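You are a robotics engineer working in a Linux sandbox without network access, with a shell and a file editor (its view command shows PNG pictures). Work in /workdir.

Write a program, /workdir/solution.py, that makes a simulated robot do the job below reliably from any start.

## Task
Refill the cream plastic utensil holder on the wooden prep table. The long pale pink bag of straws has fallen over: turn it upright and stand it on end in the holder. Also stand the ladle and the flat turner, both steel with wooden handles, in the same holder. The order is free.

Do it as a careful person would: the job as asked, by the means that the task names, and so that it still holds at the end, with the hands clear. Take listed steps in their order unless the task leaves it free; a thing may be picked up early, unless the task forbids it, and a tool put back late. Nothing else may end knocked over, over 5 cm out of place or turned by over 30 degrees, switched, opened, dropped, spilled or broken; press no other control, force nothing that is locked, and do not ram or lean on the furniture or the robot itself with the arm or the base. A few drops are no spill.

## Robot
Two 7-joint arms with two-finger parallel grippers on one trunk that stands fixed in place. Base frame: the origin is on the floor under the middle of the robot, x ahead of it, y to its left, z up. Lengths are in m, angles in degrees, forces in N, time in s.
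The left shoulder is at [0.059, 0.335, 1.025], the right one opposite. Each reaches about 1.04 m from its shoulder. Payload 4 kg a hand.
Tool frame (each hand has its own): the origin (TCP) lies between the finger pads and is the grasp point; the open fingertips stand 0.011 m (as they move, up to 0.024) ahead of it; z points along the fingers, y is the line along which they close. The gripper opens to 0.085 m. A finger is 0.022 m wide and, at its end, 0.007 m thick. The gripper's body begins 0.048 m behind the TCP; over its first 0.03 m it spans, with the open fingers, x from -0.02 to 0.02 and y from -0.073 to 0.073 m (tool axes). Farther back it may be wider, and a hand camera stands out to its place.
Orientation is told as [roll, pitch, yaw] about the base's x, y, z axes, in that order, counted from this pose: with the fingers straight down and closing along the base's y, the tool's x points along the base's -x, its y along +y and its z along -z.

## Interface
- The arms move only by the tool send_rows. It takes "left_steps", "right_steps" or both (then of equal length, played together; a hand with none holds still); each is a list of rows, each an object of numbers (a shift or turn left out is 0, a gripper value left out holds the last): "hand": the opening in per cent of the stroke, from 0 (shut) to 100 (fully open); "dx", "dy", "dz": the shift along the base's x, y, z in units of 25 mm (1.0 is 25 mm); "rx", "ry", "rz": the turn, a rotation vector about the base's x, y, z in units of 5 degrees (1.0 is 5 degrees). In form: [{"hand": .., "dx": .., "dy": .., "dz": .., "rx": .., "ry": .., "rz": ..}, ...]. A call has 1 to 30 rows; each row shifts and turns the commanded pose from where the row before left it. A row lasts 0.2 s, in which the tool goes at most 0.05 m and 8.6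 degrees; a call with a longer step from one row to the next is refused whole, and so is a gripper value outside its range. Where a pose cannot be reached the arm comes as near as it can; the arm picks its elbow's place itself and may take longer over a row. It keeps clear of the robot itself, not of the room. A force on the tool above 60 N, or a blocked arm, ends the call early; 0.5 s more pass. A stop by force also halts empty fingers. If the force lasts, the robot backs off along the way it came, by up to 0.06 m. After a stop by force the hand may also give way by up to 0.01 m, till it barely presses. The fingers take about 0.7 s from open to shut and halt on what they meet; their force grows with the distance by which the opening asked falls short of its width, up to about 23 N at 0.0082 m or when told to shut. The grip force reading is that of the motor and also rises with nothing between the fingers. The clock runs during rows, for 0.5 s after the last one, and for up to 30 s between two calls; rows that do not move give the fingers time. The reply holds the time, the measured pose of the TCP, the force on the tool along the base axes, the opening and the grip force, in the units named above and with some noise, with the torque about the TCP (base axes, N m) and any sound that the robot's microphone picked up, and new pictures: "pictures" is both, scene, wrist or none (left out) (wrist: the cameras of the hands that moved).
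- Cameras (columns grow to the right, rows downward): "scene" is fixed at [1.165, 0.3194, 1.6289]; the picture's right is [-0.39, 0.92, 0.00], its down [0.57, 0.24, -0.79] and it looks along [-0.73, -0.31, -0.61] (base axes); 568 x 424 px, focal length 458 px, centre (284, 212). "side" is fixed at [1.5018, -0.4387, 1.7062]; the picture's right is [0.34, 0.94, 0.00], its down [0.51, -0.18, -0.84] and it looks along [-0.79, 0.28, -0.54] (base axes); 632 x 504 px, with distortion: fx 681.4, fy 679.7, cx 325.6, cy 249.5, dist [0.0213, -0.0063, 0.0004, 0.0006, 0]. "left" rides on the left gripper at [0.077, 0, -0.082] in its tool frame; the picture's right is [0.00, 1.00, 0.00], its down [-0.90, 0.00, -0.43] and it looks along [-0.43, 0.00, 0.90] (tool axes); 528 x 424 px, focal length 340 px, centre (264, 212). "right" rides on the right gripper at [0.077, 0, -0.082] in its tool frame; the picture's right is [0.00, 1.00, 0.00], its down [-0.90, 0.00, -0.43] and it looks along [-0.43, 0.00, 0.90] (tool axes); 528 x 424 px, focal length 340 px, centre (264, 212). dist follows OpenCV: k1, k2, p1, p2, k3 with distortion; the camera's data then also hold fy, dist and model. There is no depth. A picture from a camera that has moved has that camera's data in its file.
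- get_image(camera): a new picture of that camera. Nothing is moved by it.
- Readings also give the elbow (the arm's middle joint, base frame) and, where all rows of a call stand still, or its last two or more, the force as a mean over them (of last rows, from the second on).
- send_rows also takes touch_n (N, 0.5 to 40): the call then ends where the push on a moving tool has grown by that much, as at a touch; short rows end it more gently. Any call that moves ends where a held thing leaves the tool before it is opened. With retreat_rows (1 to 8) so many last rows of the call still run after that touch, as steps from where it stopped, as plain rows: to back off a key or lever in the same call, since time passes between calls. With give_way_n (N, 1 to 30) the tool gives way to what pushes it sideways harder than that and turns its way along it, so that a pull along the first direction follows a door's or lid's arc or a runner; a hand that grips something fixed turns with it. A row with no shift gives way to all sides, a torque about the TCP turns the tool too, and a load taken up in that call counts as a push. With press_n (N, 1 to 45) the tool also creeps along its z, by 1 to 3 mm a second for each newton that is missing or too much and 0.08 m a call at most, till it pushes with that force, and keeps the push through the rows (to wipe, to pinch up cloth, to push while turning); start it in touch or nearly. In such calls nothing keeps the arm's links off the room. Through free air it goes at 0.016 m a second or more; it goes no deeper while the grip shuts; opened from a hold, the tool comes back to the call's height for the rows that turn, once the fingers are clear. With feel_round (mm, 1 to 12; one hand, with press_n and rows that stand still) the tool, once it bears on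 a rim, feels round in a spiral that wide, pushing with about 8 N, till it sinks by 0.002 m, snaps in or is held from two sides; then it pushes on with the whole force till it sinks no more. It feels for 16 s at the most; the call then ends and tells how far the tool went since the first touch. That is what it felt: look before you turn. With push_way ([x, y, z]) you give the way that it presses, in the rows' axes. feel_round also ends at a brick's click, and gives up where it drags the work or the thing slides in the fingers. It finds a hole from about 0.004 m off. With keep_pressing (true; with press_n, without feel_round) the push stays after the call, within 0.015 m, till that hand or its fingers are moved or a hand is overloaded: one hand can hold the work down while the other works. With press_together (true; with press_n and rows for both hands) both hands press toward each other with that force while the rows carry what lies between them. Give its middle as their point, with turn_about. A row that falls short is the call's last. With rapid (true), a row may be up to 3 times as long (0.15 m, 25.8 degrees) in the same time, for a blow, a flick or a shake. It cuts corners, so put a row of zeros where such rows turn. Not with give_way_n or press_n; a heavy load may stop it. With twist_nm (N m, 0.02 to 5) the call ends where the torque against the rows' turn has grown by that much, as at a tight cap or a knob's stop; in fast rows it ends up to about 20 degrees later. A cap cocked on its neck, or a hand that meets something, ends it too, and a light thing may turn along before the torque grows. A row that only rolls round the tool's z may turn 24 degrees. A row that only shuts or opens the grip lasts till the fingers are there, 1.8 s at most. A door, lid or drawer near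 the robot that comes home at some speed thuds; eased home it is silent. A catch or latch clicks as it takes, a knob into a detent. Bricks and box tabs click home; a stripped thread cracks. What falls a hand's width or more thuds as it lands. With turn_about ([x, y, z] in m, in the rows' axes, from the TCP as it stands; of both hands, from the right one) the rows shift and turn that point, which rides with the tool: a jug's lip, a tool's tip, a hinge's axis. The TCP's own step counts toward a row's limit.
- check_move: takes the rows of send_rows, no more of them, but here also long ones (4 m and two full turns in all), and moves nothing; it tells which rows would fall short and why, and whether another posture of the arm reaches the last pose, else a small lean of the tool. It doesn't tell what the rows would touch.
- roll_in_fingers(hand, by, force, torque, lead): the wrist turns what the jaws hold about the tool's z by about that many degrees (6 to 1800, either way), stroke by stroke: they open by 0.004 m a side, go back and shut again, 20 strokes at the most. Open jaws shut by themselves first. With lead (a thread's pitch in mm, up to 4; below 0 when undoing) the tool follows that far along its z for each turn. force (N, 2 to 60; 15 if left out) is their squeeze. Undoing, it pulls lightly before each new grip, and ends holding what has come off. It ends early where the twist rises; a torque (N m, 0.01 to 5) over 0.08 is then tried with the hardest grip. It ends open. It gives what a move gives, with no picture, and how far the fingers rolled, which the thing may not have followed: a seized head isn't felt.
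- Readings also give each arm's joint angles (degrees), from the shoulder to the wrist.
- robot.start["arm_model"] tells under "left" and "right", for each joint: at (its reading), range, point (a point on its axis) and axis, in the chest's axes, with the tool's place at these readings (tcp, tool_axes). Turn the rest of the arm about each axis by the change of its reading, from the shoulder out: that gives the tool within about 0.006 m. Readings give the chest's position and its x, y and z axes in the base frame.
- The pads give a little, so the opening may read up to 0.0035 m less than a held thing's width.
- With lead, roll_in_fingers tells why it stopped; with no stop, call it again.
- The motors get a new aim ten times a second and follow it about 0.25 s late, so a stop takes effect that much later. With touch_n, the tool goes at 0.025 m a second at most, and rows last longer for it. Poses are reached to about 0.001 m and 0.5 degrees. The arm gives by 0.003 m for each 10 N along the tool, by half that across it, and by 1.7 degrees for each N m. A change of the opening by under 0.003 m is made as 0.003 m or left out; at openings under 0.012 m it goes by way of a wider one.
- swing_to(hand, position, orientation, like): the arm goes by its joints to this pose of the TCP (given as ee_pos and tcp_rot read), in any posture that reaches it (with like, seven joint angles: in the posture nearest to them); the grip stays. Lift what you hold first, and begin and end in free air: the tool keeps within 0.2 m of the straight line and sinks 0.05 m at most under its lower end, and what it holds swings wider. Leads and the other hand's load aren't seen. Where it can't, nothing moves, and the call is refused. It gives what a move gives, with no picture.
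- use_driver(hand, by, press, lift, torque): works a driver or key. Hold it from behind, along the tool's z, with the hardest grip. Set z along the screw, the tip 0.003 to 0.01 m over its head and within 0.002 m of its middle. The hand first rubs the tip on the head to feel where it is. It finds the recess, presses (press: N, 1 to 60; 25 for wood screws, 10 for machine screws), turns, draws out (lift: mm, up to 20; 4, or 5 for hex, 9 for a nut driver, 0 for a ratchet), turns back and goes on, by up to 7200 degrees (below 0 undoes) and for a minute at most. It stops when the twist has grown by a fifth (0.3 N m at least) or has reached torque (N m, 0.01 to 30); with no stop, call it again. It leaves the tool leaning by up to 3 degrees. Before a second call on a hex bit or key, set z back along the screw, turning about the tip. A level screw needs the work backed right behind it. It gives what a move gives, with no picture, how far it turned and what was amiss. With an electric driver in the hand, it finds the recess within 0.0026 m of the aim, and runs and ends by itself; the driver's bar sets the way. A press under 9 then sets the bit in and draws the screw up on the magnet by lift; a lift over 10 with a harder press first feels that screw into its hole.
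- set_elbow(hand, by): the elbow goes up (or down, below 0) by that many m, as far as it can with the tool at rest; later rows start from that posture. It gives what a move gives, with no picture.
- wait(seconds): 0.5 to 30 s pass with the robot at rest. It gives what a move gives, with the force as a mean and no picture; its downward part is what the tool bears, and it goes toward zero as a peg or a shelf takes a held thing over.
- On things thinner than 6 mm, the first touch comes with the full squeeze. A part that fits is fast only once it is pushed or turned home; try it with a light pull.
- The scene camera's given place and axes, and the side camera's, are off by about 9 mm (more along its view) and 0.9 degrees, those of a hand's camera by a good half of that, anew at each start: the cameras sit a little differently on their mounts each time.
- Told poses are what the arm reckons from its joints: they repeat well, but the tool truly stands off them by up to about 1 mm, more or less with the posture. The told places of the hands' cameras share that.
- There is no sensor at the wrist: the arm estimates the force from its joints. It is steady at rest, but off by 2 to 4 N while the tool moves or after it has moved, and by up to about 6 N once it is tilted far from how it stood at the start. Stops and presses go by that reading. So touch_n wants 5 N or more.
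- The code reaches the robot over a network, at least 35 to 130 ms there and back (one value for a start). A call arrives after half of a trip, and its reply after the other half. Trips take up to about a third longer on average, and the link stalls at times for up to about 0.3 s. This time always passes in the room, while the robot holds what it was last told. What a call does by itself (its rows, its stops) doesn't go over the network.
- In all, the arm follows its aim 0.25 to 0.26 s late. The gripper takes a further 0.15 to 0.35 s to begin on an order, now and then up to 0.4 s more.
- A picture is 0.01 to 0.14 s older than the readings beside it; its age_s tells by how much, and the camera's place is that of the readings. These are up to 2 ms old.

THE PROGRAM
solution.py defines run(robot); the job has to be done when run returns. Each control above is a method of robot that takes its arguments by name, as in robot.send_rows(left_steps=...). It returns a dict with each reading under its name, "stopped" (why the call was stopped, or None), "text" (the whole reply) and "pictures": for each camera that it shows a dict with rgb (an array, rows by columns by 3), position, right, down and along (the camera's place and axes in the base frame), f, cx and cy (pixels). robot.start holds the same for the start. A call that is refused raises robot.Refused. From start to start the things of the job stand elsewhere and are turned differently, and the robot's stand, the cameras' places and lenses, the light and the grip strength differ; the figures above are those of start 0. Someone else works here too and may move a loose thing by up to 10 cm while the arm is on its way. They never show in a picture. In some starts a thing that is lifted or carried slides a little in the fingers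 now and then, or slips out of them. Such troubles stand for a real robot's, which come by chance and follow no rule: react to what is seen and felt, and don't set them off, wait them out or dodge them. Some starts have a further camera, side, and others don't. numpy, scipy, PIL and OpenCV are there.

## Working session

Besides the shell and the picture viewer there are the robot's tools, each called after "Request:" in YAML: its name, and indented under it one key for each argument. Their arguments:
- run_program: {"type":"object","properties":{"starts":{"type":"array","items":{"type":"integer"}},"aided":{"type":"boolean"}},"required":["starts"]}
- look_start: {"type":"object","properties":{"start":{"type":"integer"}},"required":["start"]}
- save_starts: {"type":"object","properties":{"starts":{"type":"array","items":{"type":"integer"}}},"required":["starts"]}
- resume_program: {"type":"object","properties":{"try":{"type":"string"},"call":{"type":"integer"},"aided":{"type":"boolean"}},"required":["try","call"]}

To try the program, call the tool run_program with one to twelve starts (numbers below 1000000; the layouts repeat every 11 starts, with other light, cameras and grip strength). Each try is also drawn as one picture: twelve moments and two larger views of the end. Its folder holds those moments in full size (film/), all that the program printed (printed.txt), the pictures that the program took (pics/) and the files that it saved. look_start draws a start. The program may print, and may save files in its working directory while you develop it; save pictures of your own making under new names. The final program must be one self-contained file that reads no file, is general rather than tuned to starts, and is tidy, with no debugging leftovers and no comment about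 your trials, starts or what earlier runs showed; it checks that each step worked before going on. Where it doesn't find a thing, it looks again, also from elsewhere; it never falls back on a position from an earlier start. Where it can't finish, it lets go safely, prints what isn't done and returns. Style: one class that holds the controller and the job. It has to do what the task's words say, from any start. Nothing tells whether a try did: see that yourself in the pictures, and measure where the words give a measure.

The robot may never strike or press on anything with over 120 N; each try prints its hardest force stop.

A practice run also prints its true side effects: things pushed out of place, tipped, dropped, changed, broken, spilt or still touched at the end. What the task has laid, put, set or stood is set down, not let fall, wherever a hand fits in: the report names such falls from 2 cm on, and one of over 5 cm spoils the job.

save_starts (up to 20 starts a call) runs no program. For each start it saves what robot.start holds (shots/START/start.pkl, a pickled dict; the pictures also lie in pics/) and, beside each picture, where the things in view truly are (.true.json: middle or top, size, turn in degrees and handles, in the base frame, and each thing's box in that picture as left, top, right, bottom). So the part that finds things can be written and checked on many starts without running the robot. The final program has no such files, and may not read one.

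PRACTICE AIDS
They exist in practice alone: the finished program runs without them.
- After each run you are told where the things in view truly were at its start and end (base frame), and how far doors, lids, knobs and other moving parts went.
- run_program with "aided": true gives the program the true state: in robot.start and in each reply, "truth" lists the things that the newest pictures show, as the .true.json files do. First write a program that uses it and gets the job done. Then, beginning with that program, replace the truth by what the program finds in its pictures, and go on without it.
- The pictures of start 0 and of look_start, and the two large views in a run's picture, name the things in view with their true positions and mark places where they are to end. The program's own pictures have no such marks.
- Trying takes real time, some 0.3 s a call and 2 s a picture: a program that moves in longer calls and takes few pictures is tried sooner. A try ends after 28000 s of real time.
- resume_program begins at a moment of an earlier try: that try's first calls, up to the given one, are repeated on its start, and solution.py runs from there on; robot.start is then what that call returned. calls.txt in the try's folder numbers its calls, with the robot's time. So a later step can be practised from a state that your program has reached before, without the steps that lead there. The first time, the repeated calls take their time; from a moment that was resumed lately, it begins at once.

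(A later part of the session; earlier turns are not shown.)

```bash
cd /workdir/dev; cat p2_see.py
```

```text
    # ---------------------------------------------------------------- pictures

    def look(self, camera):
        reply = self.robot.get_image(camera=camera)
        self.log.append(dict(cam=camera, pic=reply["pictures"][camera], truth=reply.get("truth"), holder=self.holder, by=__import__("sys")._getframe(1).f_code.co_name, holding=self.holding, st={k: v for k, v in self.now.items() if k not in ("pictures", "text")}))  # DEV
        return self.make_view(camera, reply["pictures"][camera])

    def make_view(self, camera, picture):
        """A picture with its camera's corrected pose and the maps that the finders use."""
        told = shift(picture["position"])
        told[:3, :3] = np.c_[picture["right"], picture["down"], picture["along"]]
        view = {"camera": camera, "rgb": picture["rgb"], "pose": told @ self.mount_error[camera],
                "f": picture["f"], "centre": np.array([picture["cx"], picture["cy"]]) - 0.5}
        view["clear"] = np.float32(self.hands_in(view) == 0)
        logs = np.log(cv2.GaussianBlur(np.float32(picture["rgb"]), (0, 0), 0.8) + 8)
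        light, red, blue = logs[..., 1], logs[..., 0] - logs[..., 1], logs[..., 2] - logs[..., 1]
        view["colour"] = np.dstack([light, 2 * red, 2 * blue])
        view["edges"] = self.edge_tensor(view["colour"])
        lit = (light > np.log(60)) & (red < 0.6)
        wood = lit & (red > 0.1) & (red + blue < 0.05) & (blue < -0.15)
        view["wood"] = np.float32(wood)
        view["pink"] = np.float32(lit & (red > 0.04) & (blue > -0.13) & (red + blue > 0.055))
        view["grey"] = np.float32(lit * np.clip((0.4 - np.abs(red - blue)) / 0.25, 0, 1))
        darker, redder, bluer = (channel - np.median(channel[wood] if wood.any() else channel)
                                 for channel in (-light, red, blue))
        strange = ((darker > 0.9) | (redder > 0.3) | ((darker > 0.5) & (redder < 0.03))
                   | ((redder < -0.07) & ((darker > 0.15) | (bluer < 0))))
        view["clutter"] = cv2.morphologyEx(np.float32(strange), cv2.MORPH_CLOSE, np.ones((9, 9)))
        return view

    def hands_in(self, view):
        """The mask of what the two hands hide in a view."""
        mask = np.zeros(view["rgb"].shape[:2], np.uint8)
        for hand in HANDS:
            if hand == view["camera"]:
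                half, tip = self.opening(hand) / 2, fingertip(self.opening(hand))
                finger = np.r_[box((-0.012, 0.012), (half, half + 0.014), (tip, tip - 0.04)),
                               box((-0.02, 0.02), (half, half + 0.035), (tip - 0.04,)),
                               box((-0.02, 0.02), (0.005, 0.075), (-0.06,))]
                tool = view["pose"] @ np.linalg.inv(CAMERA_MOUNT @ self.mount_error[hand])
                parts = [place(tool, finger * [1, side, 1]) for side in (1, -1)]
            else:
                parts = [place(self.pose(hand), box(*span.T)) for span in gripper_boxes(self.opening(hand))]
            for part in parts:
                if place(np.linalg.inv(view["pose"]), part)[:, 2].min() > 0.01:
                    mask |= silhouette(view, part)
        return cv2.dilate(mask, np.ones((9, 9)))

    @staticmethod
    def edge_tensor(colour):
        """The products (xx, xy, yy) of the colour gradients, summed over the channels."""
        across = cv2.Sobel(colour, cv2.CV_32F, 1, 0, scale=1 / 8)
        down = cv2.Sobel(colour, cv2.CV_32F, 0, 1, scale=1 / 8)
        return np.dstack([(across ** 2).sum(2), (across * down).sum(2), (down ** 2).sum(2)])

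    def calibrate(self, hand, views):
        """Find how the camera sits on its mount from features that several views share."""
        sift, features = cv2.SIFT_create(contrastThreshold=0.015), []
        for view in views:
            mask = cv2.erode(np.uint8(view["clear"]), np.ones((31, 31)))
            spots, codes = sift.detectAndCompute(cv2.cvtColor(view["rgb"], cv2.COLOR_RGB2GRAY), mask)
            rays = (np.array([spot.pt for spot in spots]) - view["centre"]) / view["f"]
            features.append((np.c_[rays, np.ones(len(rays))], codes))
        matches = [(i, j, features[i][0][best.queryIdx], features[j][0][best.trainIdx])
                   for i, j in itertools.combinations(range(len(views)), 2)
                   for best, second in cv2.BFMatcher().knnMatch(features[i][1], features[j][1], k=2)
                   if best.distance < 0.75 * second.distance]
        first, second, rays_first, rays_second = map(np.array, zip(*matches))
        poses = np.array([view["pose"] for view in views])

        def error_pose(values):
            pose = shift(values[:3])
            pose[:3, :3] = Rotation.from_rotvec(values[3:]).as_matrix()
            return pose

        def misses(values):
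            true = poses @ error_pose(values)
            one = np.einsum("nij,nj->ni", true[first, :3, :3], rays_first)
            other = np.einsum("nij,nj->ni", true[second, :3, :3], rays_second)
            baseline = true[second, :3, 3] - true[first, :3, 3]
            normals = np.c_[np.cross(baseline, one), np.cross(baseline, other)]
            return views[0]["f"] * (normals[:, :3] * other).sum(1) / np.linalg.norm(normals, axis=1)

        values = np.zeros(6)
        for pixels in (5, 2, 0.7, 0.4):
            keep = np.abs(misses(values)) < 5 * pixels
            values = optimize.least_squares(lambda v: np.r_[misses(v)[keep], 50 * v], values,
                                            loss="cauchy", f_scale=pixels, x_scale=0.01).x
        self.mount_error[hand] = self.mount_error[hand] @ error_pose(values)
        for view in views:
            view["pose"] = view["pose"] @ error_pose(values)

    def align_scene_camera(self):
        """Shift the fixed camera so that it sees the holder where the hand cameras found it."""
        view = self.look("scene")
        right, down = view["pose"][:3, :2].T
        starts = [shift(a * right + b * down) @ self.holder
                  for a, b in itertools.product(np.linspace(-0.03, 0.03, 7), repeat=2)]
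        support, seen = self.best_fit([view], "holder", starts, lambda _: self.shifts(right, down))
        offset = view["pose"][:3, :3].T @ (self.holder[:3, 3] - seen[:3, 3])
        self.trace("scene", support, offset)  # DEV
        self.mount_error["scene"] = self.mount_error["scene"] @ shift(offset)

    def without_holder(self, view):
        """The view with the holder masked, for finding what lies on the table."""
        hidden = cv2.dilate(silhouette(view, place(self.holder, PARTS["holder"][0])), np.ones((5, 5)))
        return dict(view, clear=view["clear"] * (hidden == 0))

    def from_above(self, views, height, read):
        """The mean of what read(view, pixels) gives over a level plane, and the views per cell."""
        cells = self.cells + (self.table + height) * Z
        total, count = 0, 0
        for view in views:
            pixels = project(view, cells)
            seen = cv2.erode(np.float32(sample(view["clear"], pixels) > 0.99), np.ones((3, 3)))
            total = total + np.atleast_3d(read(view, pixels)) * seen[..., None]
            count = count + seen
        return total / np.maximum(count, 1)[..., None], count

    def sweep(self, views, height, edges, tones, yaws):
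        """The best few places (spot, yaw) for a flat pattern of edges and grey or coloured spots.

        edges holds (x, y, bearing of the edge) and tones (x, y, weight of greyness).
        """
        def read(view, pixels):
            xx, xy, yy = cv2.split(self.edge_tensor(sample(view["colour"], pixels)))
            strength = xx + yy + 0.03 ** 2
            return np.dstack([(xx - yy) / strength, 2 * xy / strength, sample(view["grey"], pixels)])

        maps = cv2.split(cv2.GaussianBlur(self.from_above(views, height, read)[0], (0, 0), 0.7))
        half = int(np.hypot(*np.r_[edges, tones][:, :2].T).max() / CELL) + 2
        best = np.full(maps[0].shape, -np.inf)
        best_yaw = np.zeros_like(best)
        for yaw in yaws:
            doubled = np.radians(2 * (edges[:, 2] + yaw))
            layers = ((edges, np.cos(doubled) / len(edges)), (edges, -np.sin(doubled) / len(edges)),
                      (tones, tones[:, 2]))
            score = 0
            for image, (spots, weights) in zip(maps, layers):
                kernel = np.zeros((2 * half + 1, 2 * half + 1), np.float32)
                index = np.rint(spots[:, :2] @ turn(Z, yaw)[:2, :2].T / CELL).astype(int) + half
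                np.add.at(kernel, tuple(index.T), weights)
                score = score + cv2.filter2D(image, -1, kernel, borderType=cv2.BORDER_CONSTANT)
            best_yaw[score > best] = yaw
            best = np.maximum(best, score)
        peaks = np.argwhere(best == ndimage.maximum_filter(best, 9))
        peaks = peaks[np.argsort(-best[tuple(peaks.T)])[:5]]
        return [(self.cells[i, j] + self.table * Z, best_yaw[i, j]) for i, j in peaks]

    @staticmethod
    def outline(view, name, pose):
        """Points along the outline of each part of a thing, their image normals and their parts."""
        points, normals, owners = [], [], []
        for index, part in enumerate(PARTS[name]):
            corners = place(pose, part)
            corners = corners[cv2.convexHull(project(view, corners), returnPoints=False)[:, 0]]
            loop = np.r_[corners, corners[:1]]
            run = np.r_[0, np.cumsum(np.linalg.norm(np.diff(loop, axis=0), axis=1))]
            stops = np.arange(0.002, run[-1], 0.005)
            points.append(np.column_stack([np.interp(stops, run, axis) for axis in loop.T]))
            along = np.diff(project(view, loop), axis=0)[np.searchsorted(run, stops) - 1]
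            normals.append(unit(along[:, ::-1] * [1, -1] + 1e-9))
            owners.append(np.full(len(stops), index))
        return np.concatenate(points), np.concatenate(normals), np.concatenate(owners)

    def fit_edges(self, views, name, pose, twists, reaches):
        """Pull a thing's outline onto the pictures' edges, moving it only by the given twists.

        A twist is (shift, rotation, point turned about). Returns the pose and, for each part, how
        many points of its outline lie on an edge and how many are visible.
        """
        for reach in reaches:
            offsets = np.arange(-reach, reach + 0.1, 0.5)
            found = []
            for view in views:
                points, normals, owners = self.outline(view, name, pose)
                pixels = project(view, points)
                probes = pixels[:, None] + offsets[:, None] * normals[:, None]
                nx, ny = normals.T
                tensor = sample(view["edges"], probes)
                across = (tensor * np.c_[nx * nx, 2 * nx * ny, ny * ny][:, None]).sum(2)
                edge = np.sqrt(np.maximum(2 * across - tensor[..., 0] - tensor[..., 2], 0))
                crest = (edge > np.roll(edge, 1, 1)) & (edge >= np.roll(edge, -1, 1))
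                crest[:, [0, -1]] = False
                merit = crest * edge / (edge + 0.03) * np.exp(-(offsets / reach) ** 2)
                best = merit.argmax(1)
                strength = (crest * edge)[np.arange(len(best)), best]
                slopes = [((project(view, points + 1e-3 * (move + np.cross(spin, points - about)))
                            - pixels) * normals).sum(1) * 1e3 for move, spin, about in twists]
                seen = sample(view["clear"], probes).min(1) > 0.99
                if name != "holder":
                    inside = np.abs(place(np.linalg.inv(self.holder), points)) < [*OUTER, RIM]
                    seen &= ~inside.all(1)
                found.append(np.column_stack([offsets[best], strength, owners, *slopes])[seen])
            found = np.concatenate(found)
            miss, strength, owners, slopes = *found[:, :3].T, found[:, 3:]
            steps = np.zeros(len(twists))
            for _ in range(5):
                left = miss - slopes @ steps
                weight = strength ** 2 / (strength ** 2 + 0.02 ** 2) / (1 + (4 * left / reach) ** 2)
                steps = np.linalg.solve(slopes.T * weight @ slopes + 1e3 * np.eye(len(twists)),
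                                        slopes.T * weight @ miss)
            for step, (move, spin, about) in zip(steps, twists):
                motion = turn(spin, np.degrees(step), about) if spin.any() else shift(step * move)
                pose = motion @ pose
        hit = (np.abs(left) < 1.3) & (strength > 0.012)
        return pose, np.array([(hit[owners == part].sum(), (owners == part).sum())
                               for part in range(len(PARTS[name]))])

    def best_fit(self, views, name, starts, twists):
        """The best fit from any of the starting poses: how well the edges bear it out, and its pose."""
        def fitted(pose, reaches):
            pose, counts = self.fit_edges(views, name, pose, twists(pose), reaches)
            hits, seen = counts[counts[:, 1] >= min(12, counts[:, 1].max())].T
            shares = hits / np.maximum(seen, 20)
            return min(shares.mean(), 1.5 * shares.min()), pose

        if len(starts) > 4:
            rough = sorted((fitted(pose, (6, 3)) for pose in starts), key=lambda fit: -fit[0])
            starts = [pose for _, pose in rough[:4]]
        return max((fitted(pose, (10, 6, 4, 3, 2, 2)) for pose in starts), key=lambda fit: fit[0])

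    @staticmethod
    def shifts(*ways):
        return [(way, 0 * way, 0 * way) for way in ways]

    def flat_twists(self, pose):
        """The ways in which a thing can move on the table."""
        return self.shifts(X, Y) + [(0 * Z, Z, place(pose, 0.15 * Z))]

    def pink_points(self, views, points):
        """Those of a grid of points that two views or more show as pink, and none as anything else."""
        pink, seen = 0, 0
        for view in views:
            pixels = project(view, points.reshape(len(points), -1, 3))
            clear = sample(view["clear"], pixels) > 0.99
            pink, seen = pink + clear * (sample(view["pink"], pixels) > 0.5), seen + clear
        return points.reshape(-1, 3)[((pink == seen) & (pink >= 2)).ravel()]

    # ---------------------------------------------------------------- finding things

    def find_holder(self, views):
        """Update the holder's pose. Returns how far it has moved."""
        old = self.holder
        support, pose = (0, None) if old is None else self.best_fit(views, "holder", [old], self.flat_twists)
        if support < 0.7:
            a, b = (OUTER + INNER) / 2
            edges = np.array([(x, y, 0) for x in np.linspace(-0.065, 0.065, 27) for y in (-b, b)]
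                             + [(x, y, 90) for y in np.linspace(-0.04, 0.04, 17) for x in (-a, a)])
            tones = np.array([(x, y, 0.3 / len(edges)) for x, y, _ in edges])
            starts = [frame(spot, Z, level(yaw))
                      for spot, yaw in self.sweep(views, RIM, edges, tones, range(0, 180, 5))]
            support, pose = max((support, pose), self.best_fit(views, "holder", starts, self.flat_twists),
                                key=lambda fit: fit[0])
        self.trace("holder", support, pose[:3, 3], bearing(pose[:3, 0]))  # DEV
        if support < 0.4:
            raise RuntimeError("the holder is not to be seen")
        if old is not None and pose[:3, 0] @ old[:3, 0] < 0:
            pose = pose @ turn(Z, 180)
        self.holder = pose
        return 0 if old is None else apart(old, pose)

    def find_table(self, views):
        """Measure the table's height under the holder, and its outline."""
        self.holder = self.fit_edges(views, "holder", self.holder, self.shifts(X, Y, Z), (6, 3, 2))[0]
        self.table = self.holder[2, 3]
        wood, count = self.from_above(map(self.without_holder, views), 0,
                                      lambda view, pixels: sample(view["wood"], pixels))
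        top = self.cells[ndimage.binary_opening((wood[..., 0] > 0.7) & (count > 1), iterations=8)]
        corners = cv2.boxPoints(cv2.minAreaRect(np.float32(top[:, :2])))
        self.table_edge = spatial.ConvexHull(corners).equations
        self.trace("table", self.table)  # DEV

    def over_table(self, points, margin):
        return (points[:, :2] @ self.table_edge[:, :2].T + self.table_edge[:, 2]).max(1) < -margin

    def find_utensils(self, views):
        """The poses of the utensils that lie on the table in these views, by name."""
        views = [self.without_holder(view) for view in views]
        handle, shaft = np.linspace(0.005, 0.095, 19), np.linspace(-0.11, -0.005, 22)
        edges = np.array([(x, y, 0) for x in handle for y in (-0.009, 0.009)]
                         + [(x, y, 0) for x in shaft for y in (-0.004, 0.004)])
        tones = np.array([(x, 0, 1 / 44) for x in shaft] + [(x, 0, -1 / 76) for x in handle]
                         + [(x, y, -1 / 176) for x in shaft for y in (-0.012, 0.012)])
        fits = []
        for spot, yaw in self.sweep(views, 0.005, edges, tones, range(0, 360, 4)):
            for name, face in (("turner", 1), ("ladle", 1), ("ladle", -1)):
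                pose = frame(spot + 0.004 * Z, level(yaw), face * Z)
                pose = pose @ shift((HANDLE_LENGTH - LENGTH[name]) * Z)
                if face < 0:
                    pose = pose @ turn(Y, 4.8, LENGTH[name] * Z)
                fits.append((*self.best_fit(views, name, [pose], self.flat_twists), name))
        found = {}
        for support, pose, name in sorted(fits, key=lambda fit: -fit[0]):
            taken = any(np.linalg.norm(pose[:3, 3] - other[:3, 3]) < 0.04 for other in found.values())
            if support > 0.55 and name not in found and not taken:
                found[name] = pose
                self.trace(name, support, pose[2, 0], place(pose, LENGTH[name] / 2 * Z), bearing(-pose[:3, 2]))  # DEV
        return found

    def find_bag(self, views, guess=None):
        """The pose of the bag lying on the table, or None. Its empty, paler end is the top."""
        def read(view, pixels):
            pink = sample(view["pink"], pixels)
            return np.dstack([pink, pink * sample(view["colour"], pixels)[..., 1:].sum(2)])

        maps = self.from_above([self.without_holder(view) for view in views], 0.018, read)[0]
        mask = ndimage.binary_opening(ndimage.binary_closing(maps[..., 0] > 0.5), iterations=2)
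        labels = ndimage.label(mask)[0]
        for label in np.argsort(-np.bincount(labels.ravel())[1:])[:3] + 1:
            spots = self.cells[labels == label] + (self.table + 0.015) * Z
            along = np.linalg.svd(spots - spots.mean(0), full_matrices=False)[2][0]
            run = spots @ along
            low, high = np.percentile(run, [0.5, 99.5])
            fuller = np.average(run, weights=maps[labels == label][:, 1]) - (low + high) / 2
            if 0.14 < high - low < 0.23 and 0.025 < len(spots) * CELL ** 2 / (high - low) < 0.08:
                if (-fuller if guess is None else along @ guess[:3, 2]) < 0:
                    along, run, high = -along, -run, -low
                top = spots[run > high - 0.04].mean(0)
                top += (high + 0.012 - top @ along) * along
                self.trace("bag", np.ptp(run), fuller, top - 0.095 * along, bearing(along))  # DEV
                return frame(top - LENGTH["bag"] * along, along, Z)
        return None

    def find_clutter(self, views):
        """Points that fill the other things on the table: what the views do not see through."""
        spots = self.cells[::4, ::4].reshape(-1, 3)
        spots = spots[self.over_table(spots, 0.01)]
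        points = spots[:, None] + (self.table + np.arange(0.01, 0.26, 0.02))[:, None] * Z
        hits, seen = 0, 0
        for view in map(self.without_holder, views):
            known = sum(silhouette(view, place(pose, part))
                        for name, pose in self.lying.items() for part in PARTS[name])
            clutter = view["clutter"] * (cv2.dilate(np.uint8(known + 0 * view["clear"]), np.ones((9, 9))) == 0)
            pixels = project(view, points)
            clear = sample(view["clear"], pixels) > 0.99
            hits, seen = hits + clear * (sample(clutter, pixels) > 0.5), seen + clear
        solid = (seen > 0) & (hits >= 0.75 * seen)
        solid &= (np.cumsum(~solid, axis=1) <= 3) & (solid & (seen >= 3)).any(1)[:, None]
        return points[np.cumsum(solid[:, ::-1], axis=1)[:, ::-1] > 0]

    def find_in_hand(self, views, name, hand, grip):
        """How a utensil sits in the fingers now: it may have slid or swung between the pads."""
        tool = self.pose(hand)
        pads, hinge = place(tool, 0.018 * Z), tool[:3, 1]

        def twists(pose):
            return self.shifts(pose[:3, 0], pose[:3, 2]) + [(0 * Z, hinge, pads)]

        support, pose = self.best_fit(views, name, [tool @ grip], twists)
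        if support < 0.65:
            starts = [turn(hinge, angle, pads) @ tool @ grip @ shift(slide * Z)
                      for angle in range(-45, 46, 3) for slide in (-0.03, -0.015, 0, 0.015)]
            support, pose = self.best_fit(views, name, [pose, *starts], twists)
        self.trace("in hand", name, support, between(tool @ grip, pose)[:3, 3], np.degrees(difference(tool @ grip, pose)[1] @ hinge))  # DEV
        return between(tool, pose) if support > 0.4 else None

    def find_bag_in_air(self, views, centre):
        """Points in the part of the bag that is outside the holder, near the given place."""
        grid = np.mgrid[-0.16:0.16:0.005, -0.16:0.16:0.005, -0.25:0.05:0.005].transpose(1, 2, 3, 0)
        points = self.pink_points(views, centre + grid)
        inside = np.abs(place(np.linalg.inv(self.holder), points)) < [*OUTER, RIM + 0.005]
        return points[~inside.all(1)]

    def find_standing(self, views, name):
        """A thing's pose in the holder's frame if the views show it standing there, else None."""
        expected = self.standing.get(name)
        if name == "bag":
            mouth = np.mgrid[-0.068:0.068:0.004, -0.043:0.043:0.004, 0.12:0.2:0.004]
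            mouth = place(self.holder, mouth.transpose(1, 2, 3, 0))
            tops = self.pink_points([view for view in views if view["pose"][2, 2] < -0.8], mouth)
            self.trace("bag in holder", len(tops), place(np.linalg.inv(self.holder), tops).mean(0) if len(tops) else None)  # DEV
            if len(tops) < 40:
                return None
            top = place(np.linalg.inv(self.holder), tops.mean(0)) * [1, 1, 0]
            return frame(0.7 * top + FLOOR * Z, 0.3 * top + 0.16 * Z, X)

        def twists(pose):
            top = place(pose, (LENGTH[name] - 0.04) * Z)
            return self.shifts(X, Y) + [(0 * Z, axis, top) for axis in (X, Y)]

        fits = [(0, None)]
        if expected is not None:
            fits.append(self.best_fit(views, name, [self.holder @ expected], twists))
        if fits[-1][0] < 0.6:
            rim = SURFACE["holder"][SURFACE["holder"][:, 2] > RIM - 0.001] * [0.88, 0.82, 1]
            starts = [self.holder @ frame(foot, spot - foot, spot * [1, 1, 0])
                      for spot in rim for foot in (spot * [share, share, 0] for share in (0.5, -0.4))]
            fits.append(self.best_fit(views, name, [pose for pose in starts if self.is_free(name, pose)], twists))
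        support, pose = max(fits, key=lambda fit: fit[0])
        self.trace(name, "in holder", support, between(self.holder, pose)[:3, 3], between(self.holder, pose)[:3, 2])  # DEV
        return between(self.holder, pose) if support > 0.55 and self.is_free(name, pose) else None

    def is_free(self, name, pose):
        """Whether a handle at this pose is another than those known to stand in the holder."""
        handle = place(pose, 0.25 * Z)
        return all(np.linalg.norm(place(self.holder @ known, 0.25 * Z) - handle) > 0.012
                   for other, known in self.standing.items() if other not in (name, "bag"))
```

```bash
cd /workdir/dev; cat p3_plan.py p4_job.py
```

```text
    # ---------------------------------------------------------------- planning

    def obstacles(self, *left_out):
        """Points on everything that is known to be on the table, but for the named things."""
        poses = {name: self.holder @ pose for name, pose in self.standing.items()}
        poses.update(self.lying, holder=self.holder)
        return np.concatenate([self.clutter] + [place(pose, SURFACE[name]) for name, pose in poses.items()
                                                if name not in left_out and pose is not None])

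    def grasp(self, name, pose, distance, tilt, camera_side):
        """The tool's pose with the fingertips round a lying thing, at a distance from its top."""
        along = unit(pose[:3, 2] * [1, 1, 0])
        spot = place(pose, (LENGTH[name] - distance) * Z) - (0.011 if name == "bag" else 0.002) * Z
        tool = turn(np.cross(Z, along), tilt, spot) @ frame(spot + 0.024 * Z, -Z, camera_side * along)
        return raised(tool, 0.011 * np.sin(np.radians(abs(tilt))))

    def top_grasps(self, name):
        """Grasps (distance, tilt, camera side, cost) by which a thing can be stood in the holder."""
        if name == "bag":
            return [(0.023, 15, 1, 0), (0.023, 0, 1, 0.3)]
        return [(0.035, tilt, side, abs(tilt - 20) / 100 + 0.2 * (side < 0))
                for tilt, side in ((30, 1), (20, 1), (10, 1), (0, 1), (30, -1), (20, -1))]

    def middle_grasps(self, name):
        """Grasps by which a thing can be laid down elsewhere."""
        distances = (0.1, 0.08, 0.12, 0.06, 0.14) if name == "bag" else (0.085, 0.05, 0.02, 0.13, 0.17)
        return [(distance, tilt, side, 0.15 * rank + abs(tilt) / 100)
                for rank, distance in enumerate(distances) for tilt in (0, 15, -15) for side in (1, -1)]

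    def picks(self, name, grasps, least_gap):
        """The options for taking up a lying thing."""
        options, obstacles = [], self.obstacles(name)
        for *shape, cost in grasps:
            tool = self.grasp(name, self.lying[name], *shape)
            gap = clearance(tool, APPROACH[name], obstacles)
            if gap > least_gap:
                options.append(([raised(tool, HOVER), tool, raised(tool, HOVER)],
                                cost + 40 * max(0, 0.025 - gap),
                                {"shape": tuple(shape), "grip": between(tool, self.lying[name])}))
        return sorted(options, key=lambda option: option[1])[:6]

    def slots(self, name):
        """Poses in the holder's frame in which a thing will stay standing, each with a cost.

        The bag stands at one end. A utensil stands on its head at the other end and leans on a
        long wall; the ladle leans best with its bowl open to the middle.
        """
        if name == "bag":
            return [(turn(Z, end) @ shift([0.045, 0, RIM - 0.022]) @ turn(Y, 5)
                     @ frame(-0.171 * Z, Z, -X), 0) for end in (0, 180)]
        others = np.concatenate([np.empty((0, 3))] + [place(pose, SURFACE[other])
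                                                      for other, pose in self.standing.items()])
        slots = []
        for wall, swing, face in itertools.product((1, -1), (0, 15, -15, 30, -30), (1, -1)):
            outward = level(90 * wall + swing)
            lean = 6 if name == "turner" else 8 if face < 0 else 13
            pose = turn(np.cross(Z, outward), lean) @ frame(0 * Z, Z, face * outward)
            pose = raised(pose, FLOOR - place(pose, SURFACE[name])[:, 2].min())
            points = place(pose, SURFACE[name])
            at_rim = place(pose, box((-0.004, 0.004), (-0.009, 0.009), (RIM - pose[2, 3],)))
            pose[1, 3] = wall * (INNER[1] - 0.0015 - (wall * at_rim[:, 1]).max())
            choices = []
            for along in (-0.034, -0.029, -0.024, 0.024, 0.029, 0.034):
                low = (points + [along, pose[1, 3], 0])[points[:, 2] < 0.12]
                gaps = spatial.distance.cdist(low[:, :2], others[:, :2])
                gap = min((INNER - np.abs(low[:, :2])).min(),
                          gaps[low[:, 2:] < others[:, 2] + 0.003].min(initial=1) - 0.002)
                choices.append((gap, along))
            gap, pose[0, 3] = max(choices)
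            slots.append((pose, 200 * max(0, 0.005 - gap) + abs(swing) / 100 + 0.4 * (lean > 10)))
        least = min(cost for _, cost in slots)
        return [(pose, cost) for pose, cost in slots if cost < least + 1.2]

    def insertions(self, name, grip, slots):
        """The options for standing a held thing in the holder and drawing the hand away."""
        obstacles = self.obstacles(name, "holder") if name == "bag" else self.obstacles(name)
        options = []
        for slot, cost in slots:
            tool = self.holder @ slot @ np.linalg.inv(grip)
            gap = min(clearance(raised(tool, height), 0.045, obstacles) for height in (0, 0.04, 0.08))
            near_wall = (tool[:3, 2] * [1, 1, 0]) @ (self.holder @ slot)[:3, 2] < 0
            if gap > 0.003:
                options.append(([raised(tool, ENTRY), raised(tool, ENTRY / 2), tool, raised(tool, LEAVE)],
                                cost + 40 * max(0, 0.012 - gap) + (name == "ladle" and near_wall),
                                {"slot": slot, "grip": grip}))
        return options

    def layings(self, name, grip):
        """The options for laying a held thing down nearby, where its top is easy to take."""
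        pose, obstacles = self.lying[name], self.obstacles(name)
        ground = spatial.cKDTree(obstacles[:, :2])
        middle, steps = place(pose, LENGTH[name] / 2 * Z), np.linspace(-0.18, 0.18, 13)
        changes = [(5 * np.hypot(x, y) + 5 * max(x, 0) + abs(yaw) / 200, x, y, yaw)
                   for x, y, yaw in itertools.product(steps, steps, range(-150, 181, 30))]
        options = []
        for cost, x, y, yaw in sorted(changes):
            laid = shift([x, y, 0]) @ turn(Z, yaw, middle) @ pose
            points, tool = place(laid, SURFACE[name][::4]), laid @ np.linalg.inv(grip)
            if (cost > 0 and self.over_table(points, 0.025).all()
                    and ground.query(points[:, :2])[0].min() > 0.025
                    and clearance(tool, APPROACH[name], obstacles) > 0.015
                    and clearance(self.grasp(name, laid, *self.top_grasps(name)[0][:3]),
                                  APPROACH[name], obstacles) > 0.035):
                options.append(([raised(tool, HOVER), tool, raised(tool, HOVER)], cost, {"laid": laid}))
                if len(options) == 5:
                    break
        return options

    def viewpoints(self, target, distance, elevations):
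        """Tool poses whose camera looks at the target, upright or upside down."""
        for yaw, elevation, roll in itertools.product(range(0, 360, 15), elevations, (1, -1)):
            back = turn(level(yaw - 90), elevation)[:3, :3] @ level(yaw)
            camera = frame(target + distance * back, -back, roll * level(yaw + 90))
            yield camera @ np.linalg.inv(CAMERA_MOUNT)

    def post_watcher(self, way):
        """Put the idle hand where its camera sees the holder, and the held thing from the side."""
        hand, hinge = OTHER[way["hand"]], way["end"][:3, 1]
        goals = []
        for tool in self.viewpoints(place(self.holder, (RIM + 0.05) * Z), 0.46, (20, 32, 44)):
            side_on = abs(np.cross(Z, tool[:3, 1]) @ hinge) if "slot" in way else 1
            goals.append((tool, 3 * max(0, 0.75 - side_on)))
        return self.travel(hand, goals, way["swept"])

    def choose(self, ways):
        """The best of the ways that is within reach, with the other hand posted to watch."""
        for way in sorted(ways, key=lambda way: way["cost"])[:8]:
            if self.post_watcher(way) and self.in_reach(way["hand"], np.concatenate(way["legs"])):
                self.trace("watch", self.pose(OTHER[way["hand"]])[:3, 3], self.pose(OTHER[way["hand"]])[:3, 2], np.cross(Z, self.pose(OTHER[way["hand"]])[:3, 1]) @ way["end"][:3, 1])  # DEV
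                self.trace("way", way["hand"], way["cost"], way.get("shape"), "heading", bearing(way["end"][:3, 2]), way["slot"][:3, 3] if "slot" in way else place(way["laid"], 0.12 * Z))  # DEV
                return way
        return None

    def plan(self, name, picks, options):
        """Choose a hand and its whole way: to one of the picks, then to one of options(way)."""
        ways = []
        for hand, side in zip(HANDS, (1, -1)):
            own = [(poses, cost + 5 * max(0, -side * poses[1][1, 3]), notes) for poses, cost, notes in picks]
            ways += self.extend(self.extend([self.way_so_far(hand)], lambda _: own), options, name)
        return self.choose(ways)

    # ---------------------------------------------------------------- the job

    def tour(self, offset):
        """Pictures of the whole table from both hands."""
        self.rest()
        views = [self.look(hand) for hand in HANDS]
        for position, yaw, pitch in TOUR[1:]:
            stop = np.add(position, offset)
            self.play({hand: [self.tour_pose(hand, stop, yaw, pitch)] for hand in HANDS}, 0.9)
            views += [self.look(hand) for hand in HANDS]
        return views

    def take_stock(self):
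        """Find the holder, what stands in it and what lies on the table, looking again if need be."""
        views = []
        for offset in ((0, 0, 0), (0, 0.16, 0.02), (-0.06, -0.04, 0.06)):
            first = not views and self.holder is None
            if first:
                views = [self.make_view(hand, self.robot.start["pictures"][hand]) for hand in HANDS]
            views += self.tour(offset)
            for hand in HANDS if first else ():
                self.calibrate(hand, [view for view in views if view["camera"] == hand])
            try:
                self.find_holder(views)
            except RuntimeError:
                continue
            if self.table_edge is None:
                self.find_table(views)
                self.align_scene_camera()
            found = dict(self.find_utensils(views), bag=self.find_bag(views))
            self.lying = {name: pose for name, pose in found.items() if pose is not None}
            self.clutter = self.find_clutter(views)
            self.standing = {name: pose for name, pose in self.standing.items() if name not in self.lying}
            missing = [name for name in LENGTH if name not in self.lying]
            if not missing or self.check_standing(missing, self.look_into_holder()):
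                return

    def look_into_holder(self):
        """Pictures of the holder's mouth from several sides, steeply from above."""
        views, target = [], place(self.holder, RIM * Z)
        for hand in sorted(HANDS, key=lambda hand: np.linalg.norm(self.pose(hand)[:3, 3] - target)):
            start = self.pose(hand)
            for _ in range(2):
                goals = [(tool, apart(start, tool)) for tool in self.viewpoints(target, 0.3, (65, 78))
                         if all(np.linalg.norm((tool @ CAMERA_MOUNT - view["pose"])[:3, 3]) > 0.11
                                for view in views)]
                if self.travel(hand, goals):
                    views.append(self.look(hand))
            if len(views) >= 2:
                break
            self.travel(hand, [(start, 0)])
        return views

    def check_standing(self, names, views):
        """Note which of the named things the views show standing in the holder. Do all of them?"""
        for name in sorted(names, key=lambda name: name not in self.standing):
            pose = self.find_standing(views, name) if views else None
            self.standing.pop(name, None)
            if pose is not None:
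                self.standing[name] = pose
        return all(name in self.standing for name in names)

    def look_again(self, name, hand):
        """Update the poses of a thing under the hand and of the holder. Returns how far they moved."""
        view, old = self.look(hand), self.lying[name]
        moved = self.find_holder([view, self.look(OTHER[hand])])
        if name == "bag":
            pose = self.find_bag([view], old)
        else:
            support, pose = self.best_fit([self.without_holder(view)], name, [old], self.flat_twists)
            self.trace("again", name, support, apart(old, pose))  # DEV
            if support < 0.6:
                pose = self.find_utensils([view]).get(name)
        if pose is None:
            raise RuntimeError(f"the {name} is no longer where it was")
        self.lying[name] = pose
        top = shift((LENGTH[name] - 0.03) * Z)
        return max(moved, apart(old @ top, pose @ top))

    def pick(self, name, way, squeeze):
        """Take a lying thing up. Returns False if it or the holder has been moved meanwhile."""
        hand = way["hand"]
        self.move(hand, way["legs"][0][:WAYPOINTS], opening=STROKE)
        for height in (0.12, 0.03):
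            if self.look_again(name, hand) > 0.02:
                self.move(hand, [way["legs"][0][-1]])
                return False
            tool = self.grasp(name, self.lying[name], *way["shape"])
            self.move(hand, [raised(tool, height)], opening=APPROACH[name])
        if self.feel(hand, tool) > 0.005:
            raise RuntimeError(f"the fingers met something over the {name}")
        self.grip(hand, squeeze)
        self.holding, self.trail = (name, hand), []
        least, most = (0.0008, 0.03) if name == "bag" else (0.014, 0.022) if way["shape"][0] < HANDLE_LENGTH else (0.004, 0.012)
        if not least < self.opening(hand) < most:
            raise RuntimeError(f"the fingers did not close on the {name}")
        self.look(hand)  # DEV
        self.move(hand, [raised(tool, HOVER)], 0.6)
        self.look(hand)  # DEV
        self.move(hand, way["legs"][1][:WAYPOINTS], 0.7)
        return True

    def aim(self, name, way):
        """Over the holder, see how the thing hangs and line it up. Returns the poses that put it in."""
        hand = way["hand"]
        for _ in range(4):
            views = [self.look(camera) for camera in (OTHER[hand], hand)]
            self.find_holder(views)
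            grip = BAG_GRIP if name == "bag" else self.find_in_hand(views[:1], name, hand, way["grip"])
            if grip is None or self.opening(hand) < 0.0008:
                raise RuntimeError(f"the {name} is not seen in the hand")
            same = self.insertions(name, grip, [(way["slot"], 0)])
            if same and apart(self.pose(hand), same[0][0][0]) < 0.02:
                poses = same[0][0]
                if name == "bag":
                    poses[0] = shift(self.bag_offset(hand, [views[0], self.look("scene")])) @ poses[0]
                return poses, way["slot"]
            slots = self.slots(name)
            way = self.choose(self.extend([self.way_so_far(hand)],
                                          lambda _: self.insertions(name, grip, slots), name))
            if way is None:
                break
            self.move(hand, way["legs"][0][:WAYPOINTS], 0.6)
        raise RuntimeError(f"the {name} cannot be lined up with the holder")

    def bag_offset(self, hand, views):
        """The sideways shift that brings the hanging bag's foot over the middle of the mouth."""
        tool = self.pose(hand)
        points = self.find_bag_in_air(views, tool[:3, 3]) - tool[:3, 3]
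        foot = points[points[:, 2] < -0.125]
        self.trace("hang", len(points), len(foot), foot.mean(0) @ np.c_[level(bearing(tool[:3, 2])), tool[:3, 1], Z] if len(foot) else None, np.percentile(points[:, 2], 1) if len(points) else None)  # DEV
        if len(foot) < 100 or np.linalg.norm(foot.mean(0)[:2]) > 0.06:
            raise RuntimeError("the bag does not hang straight from the hand")
        return -(foot.mean(0) @ tool[:3, 1]) * tool[:3, 1]

    def lower_bag(self, hand, entry, goal):
        """Let the bag down into the holder and let go of it.

        Below the rim the fingers' linkage would wedge between the long walls, so they part only a
        little until it is out.
        """
        self.move(hand, [entry, raised(entry, -0.08), raised(goal, 0.045)], 0.3)
        views = [self.look(camera) for camera in (OTHER[hand], "scene")]
        outside = self.find_bag_in_air(views, goal[:3, 3] + 0.1 * Z)
        outside = np.abs(place(np.linalg.inv(self.holder), outside))[:, :2] > OUTER + 0.005
        self.trace("outside", len(outside), outside.any(1).sum())  # DEV
        if outside.any(1).sum() > 60 or self.feel(hand, goal) > 0.012:
            raise RuntimeError("the bag did not go into the holder")
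        self.holding = None
        self.grip(hand, 0.0125)
        self.move(hand, [raised(goal, 0.018)], 0.15)
        self.grip(hand, 0.03)
        self.move(hand, [raised(goal, 0.05)], 0.2)

    def lower_utensil(self, hand, entry, goal):
        """Let a utensil down until its head bears on the holder's floor, and let go of it."""
        self.move(hand, [entry], 0.3)
        if self.feel(hand, raised(goal, -0.015)) > 0.05:
            raise RuntimeError("something is in the way in the holder")
        self.holding = None
        self.grip(hand, 0.045)
        self.move(hand, [raised(self.pose(hand), 0.07)], 0.3)

    def put_in(self, name):
        """One try at standing a thing in the holder, or at making it ready to be taken."""
        self.rest()
        slots = self.slots(name)
        way = self.plan(name, self.picks(name, self.top_grasps(name), 0.012), lambda way: self.insertions(
            name, BAG_GRIP if name == "bag" else way["grip"], slots))
        if way is None:
            self.lay_aside(name)
        elif self.pick(name, way, 0):
            hand = way["hand"]
            (entry, _, goal, above), slot = self.aim(name, way)
            (self.lower_bag if name == "bag" else self.lower_utensil)(hand, entry, goal)
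            del self.lying[name]
            self.standing[name] = slot
            self.move(hand, [above], opening=STROKE)
            views = self.look_into_holder() if name == "bag" else [self.look(camera) for camera in HANDS]
            if not self.check_standing([name], views):
                raise RuntimeError(f"the {name} is not seen in the holder")

    def lay_aside(self, name):
        """Lay a thing down where there is room to take it by its top."""
        way = self.plan(name, self.picks(name, self.middle_grasps(name), 0),
                        lambda way: self.layings(name, way["grip"]))
        if way is None:
            raise RuntimeError(f"there is no way to take the {name}")
        if self.pick(name, way, 0.02 if name == "bag" else 0):
            hand, (_, down, up) = way["hand"], way["poses"]
            self.move(hand, [raised(down, 0.05)], 0.6)
            self.feel(hand, down)
            self.holding = None
            self.grip(hand, APPROACH[name])
            self.move(hand, [up])
            self.lying[name] = way["laid"]

    def let_go(self):
        """After trouble: lay what is still in the hand back where it came from."""
        if self.holding:
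            (name, hand), self.holding = self.holding, None
            if self.trail and self.opening(hand) > 0.0008:
                self.play({hand: [*self.trail[:0:-1], raised(self.trail[0], 0.1)]}, 0.6)
                self.feel(hand, self.trail[0])
            if not self.trail or self.opening(hand) > 0.0008:
                self.grip(hand, APPROACH[name])

    def work(self):
        tries = dict.fromkeys(LENGTH, 0)
        self.take_stock()
        while todo := [name for name in LENGTH if name in self.lying and tries[name] < 8]:
            if todo[0] in SKIP: tries[todo[0]] = 9; continue  # DEV
            tries[todo[0]] += 1
            self.trace("==", todo[0], "real", __import__("time").time() - self.began)  # DEV
            try:
                self.put_in(todo[0])
            except (RuntimeError, self.robot.Refused) as trouble:
                print(f"Trouble with the {todo[0]}: {trouble}")
                self.let_go()
                self.take_stock()
        self.rest()
        undone = [name for name in LENGTH if name not in self.standing]
        print("Not standing in the holder: " + ", ".join(undone) if undone else "All three stand in the holder.")


def run(robot):
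    return dev_run(robot)  # DEV
    Refill(robot).work()
```

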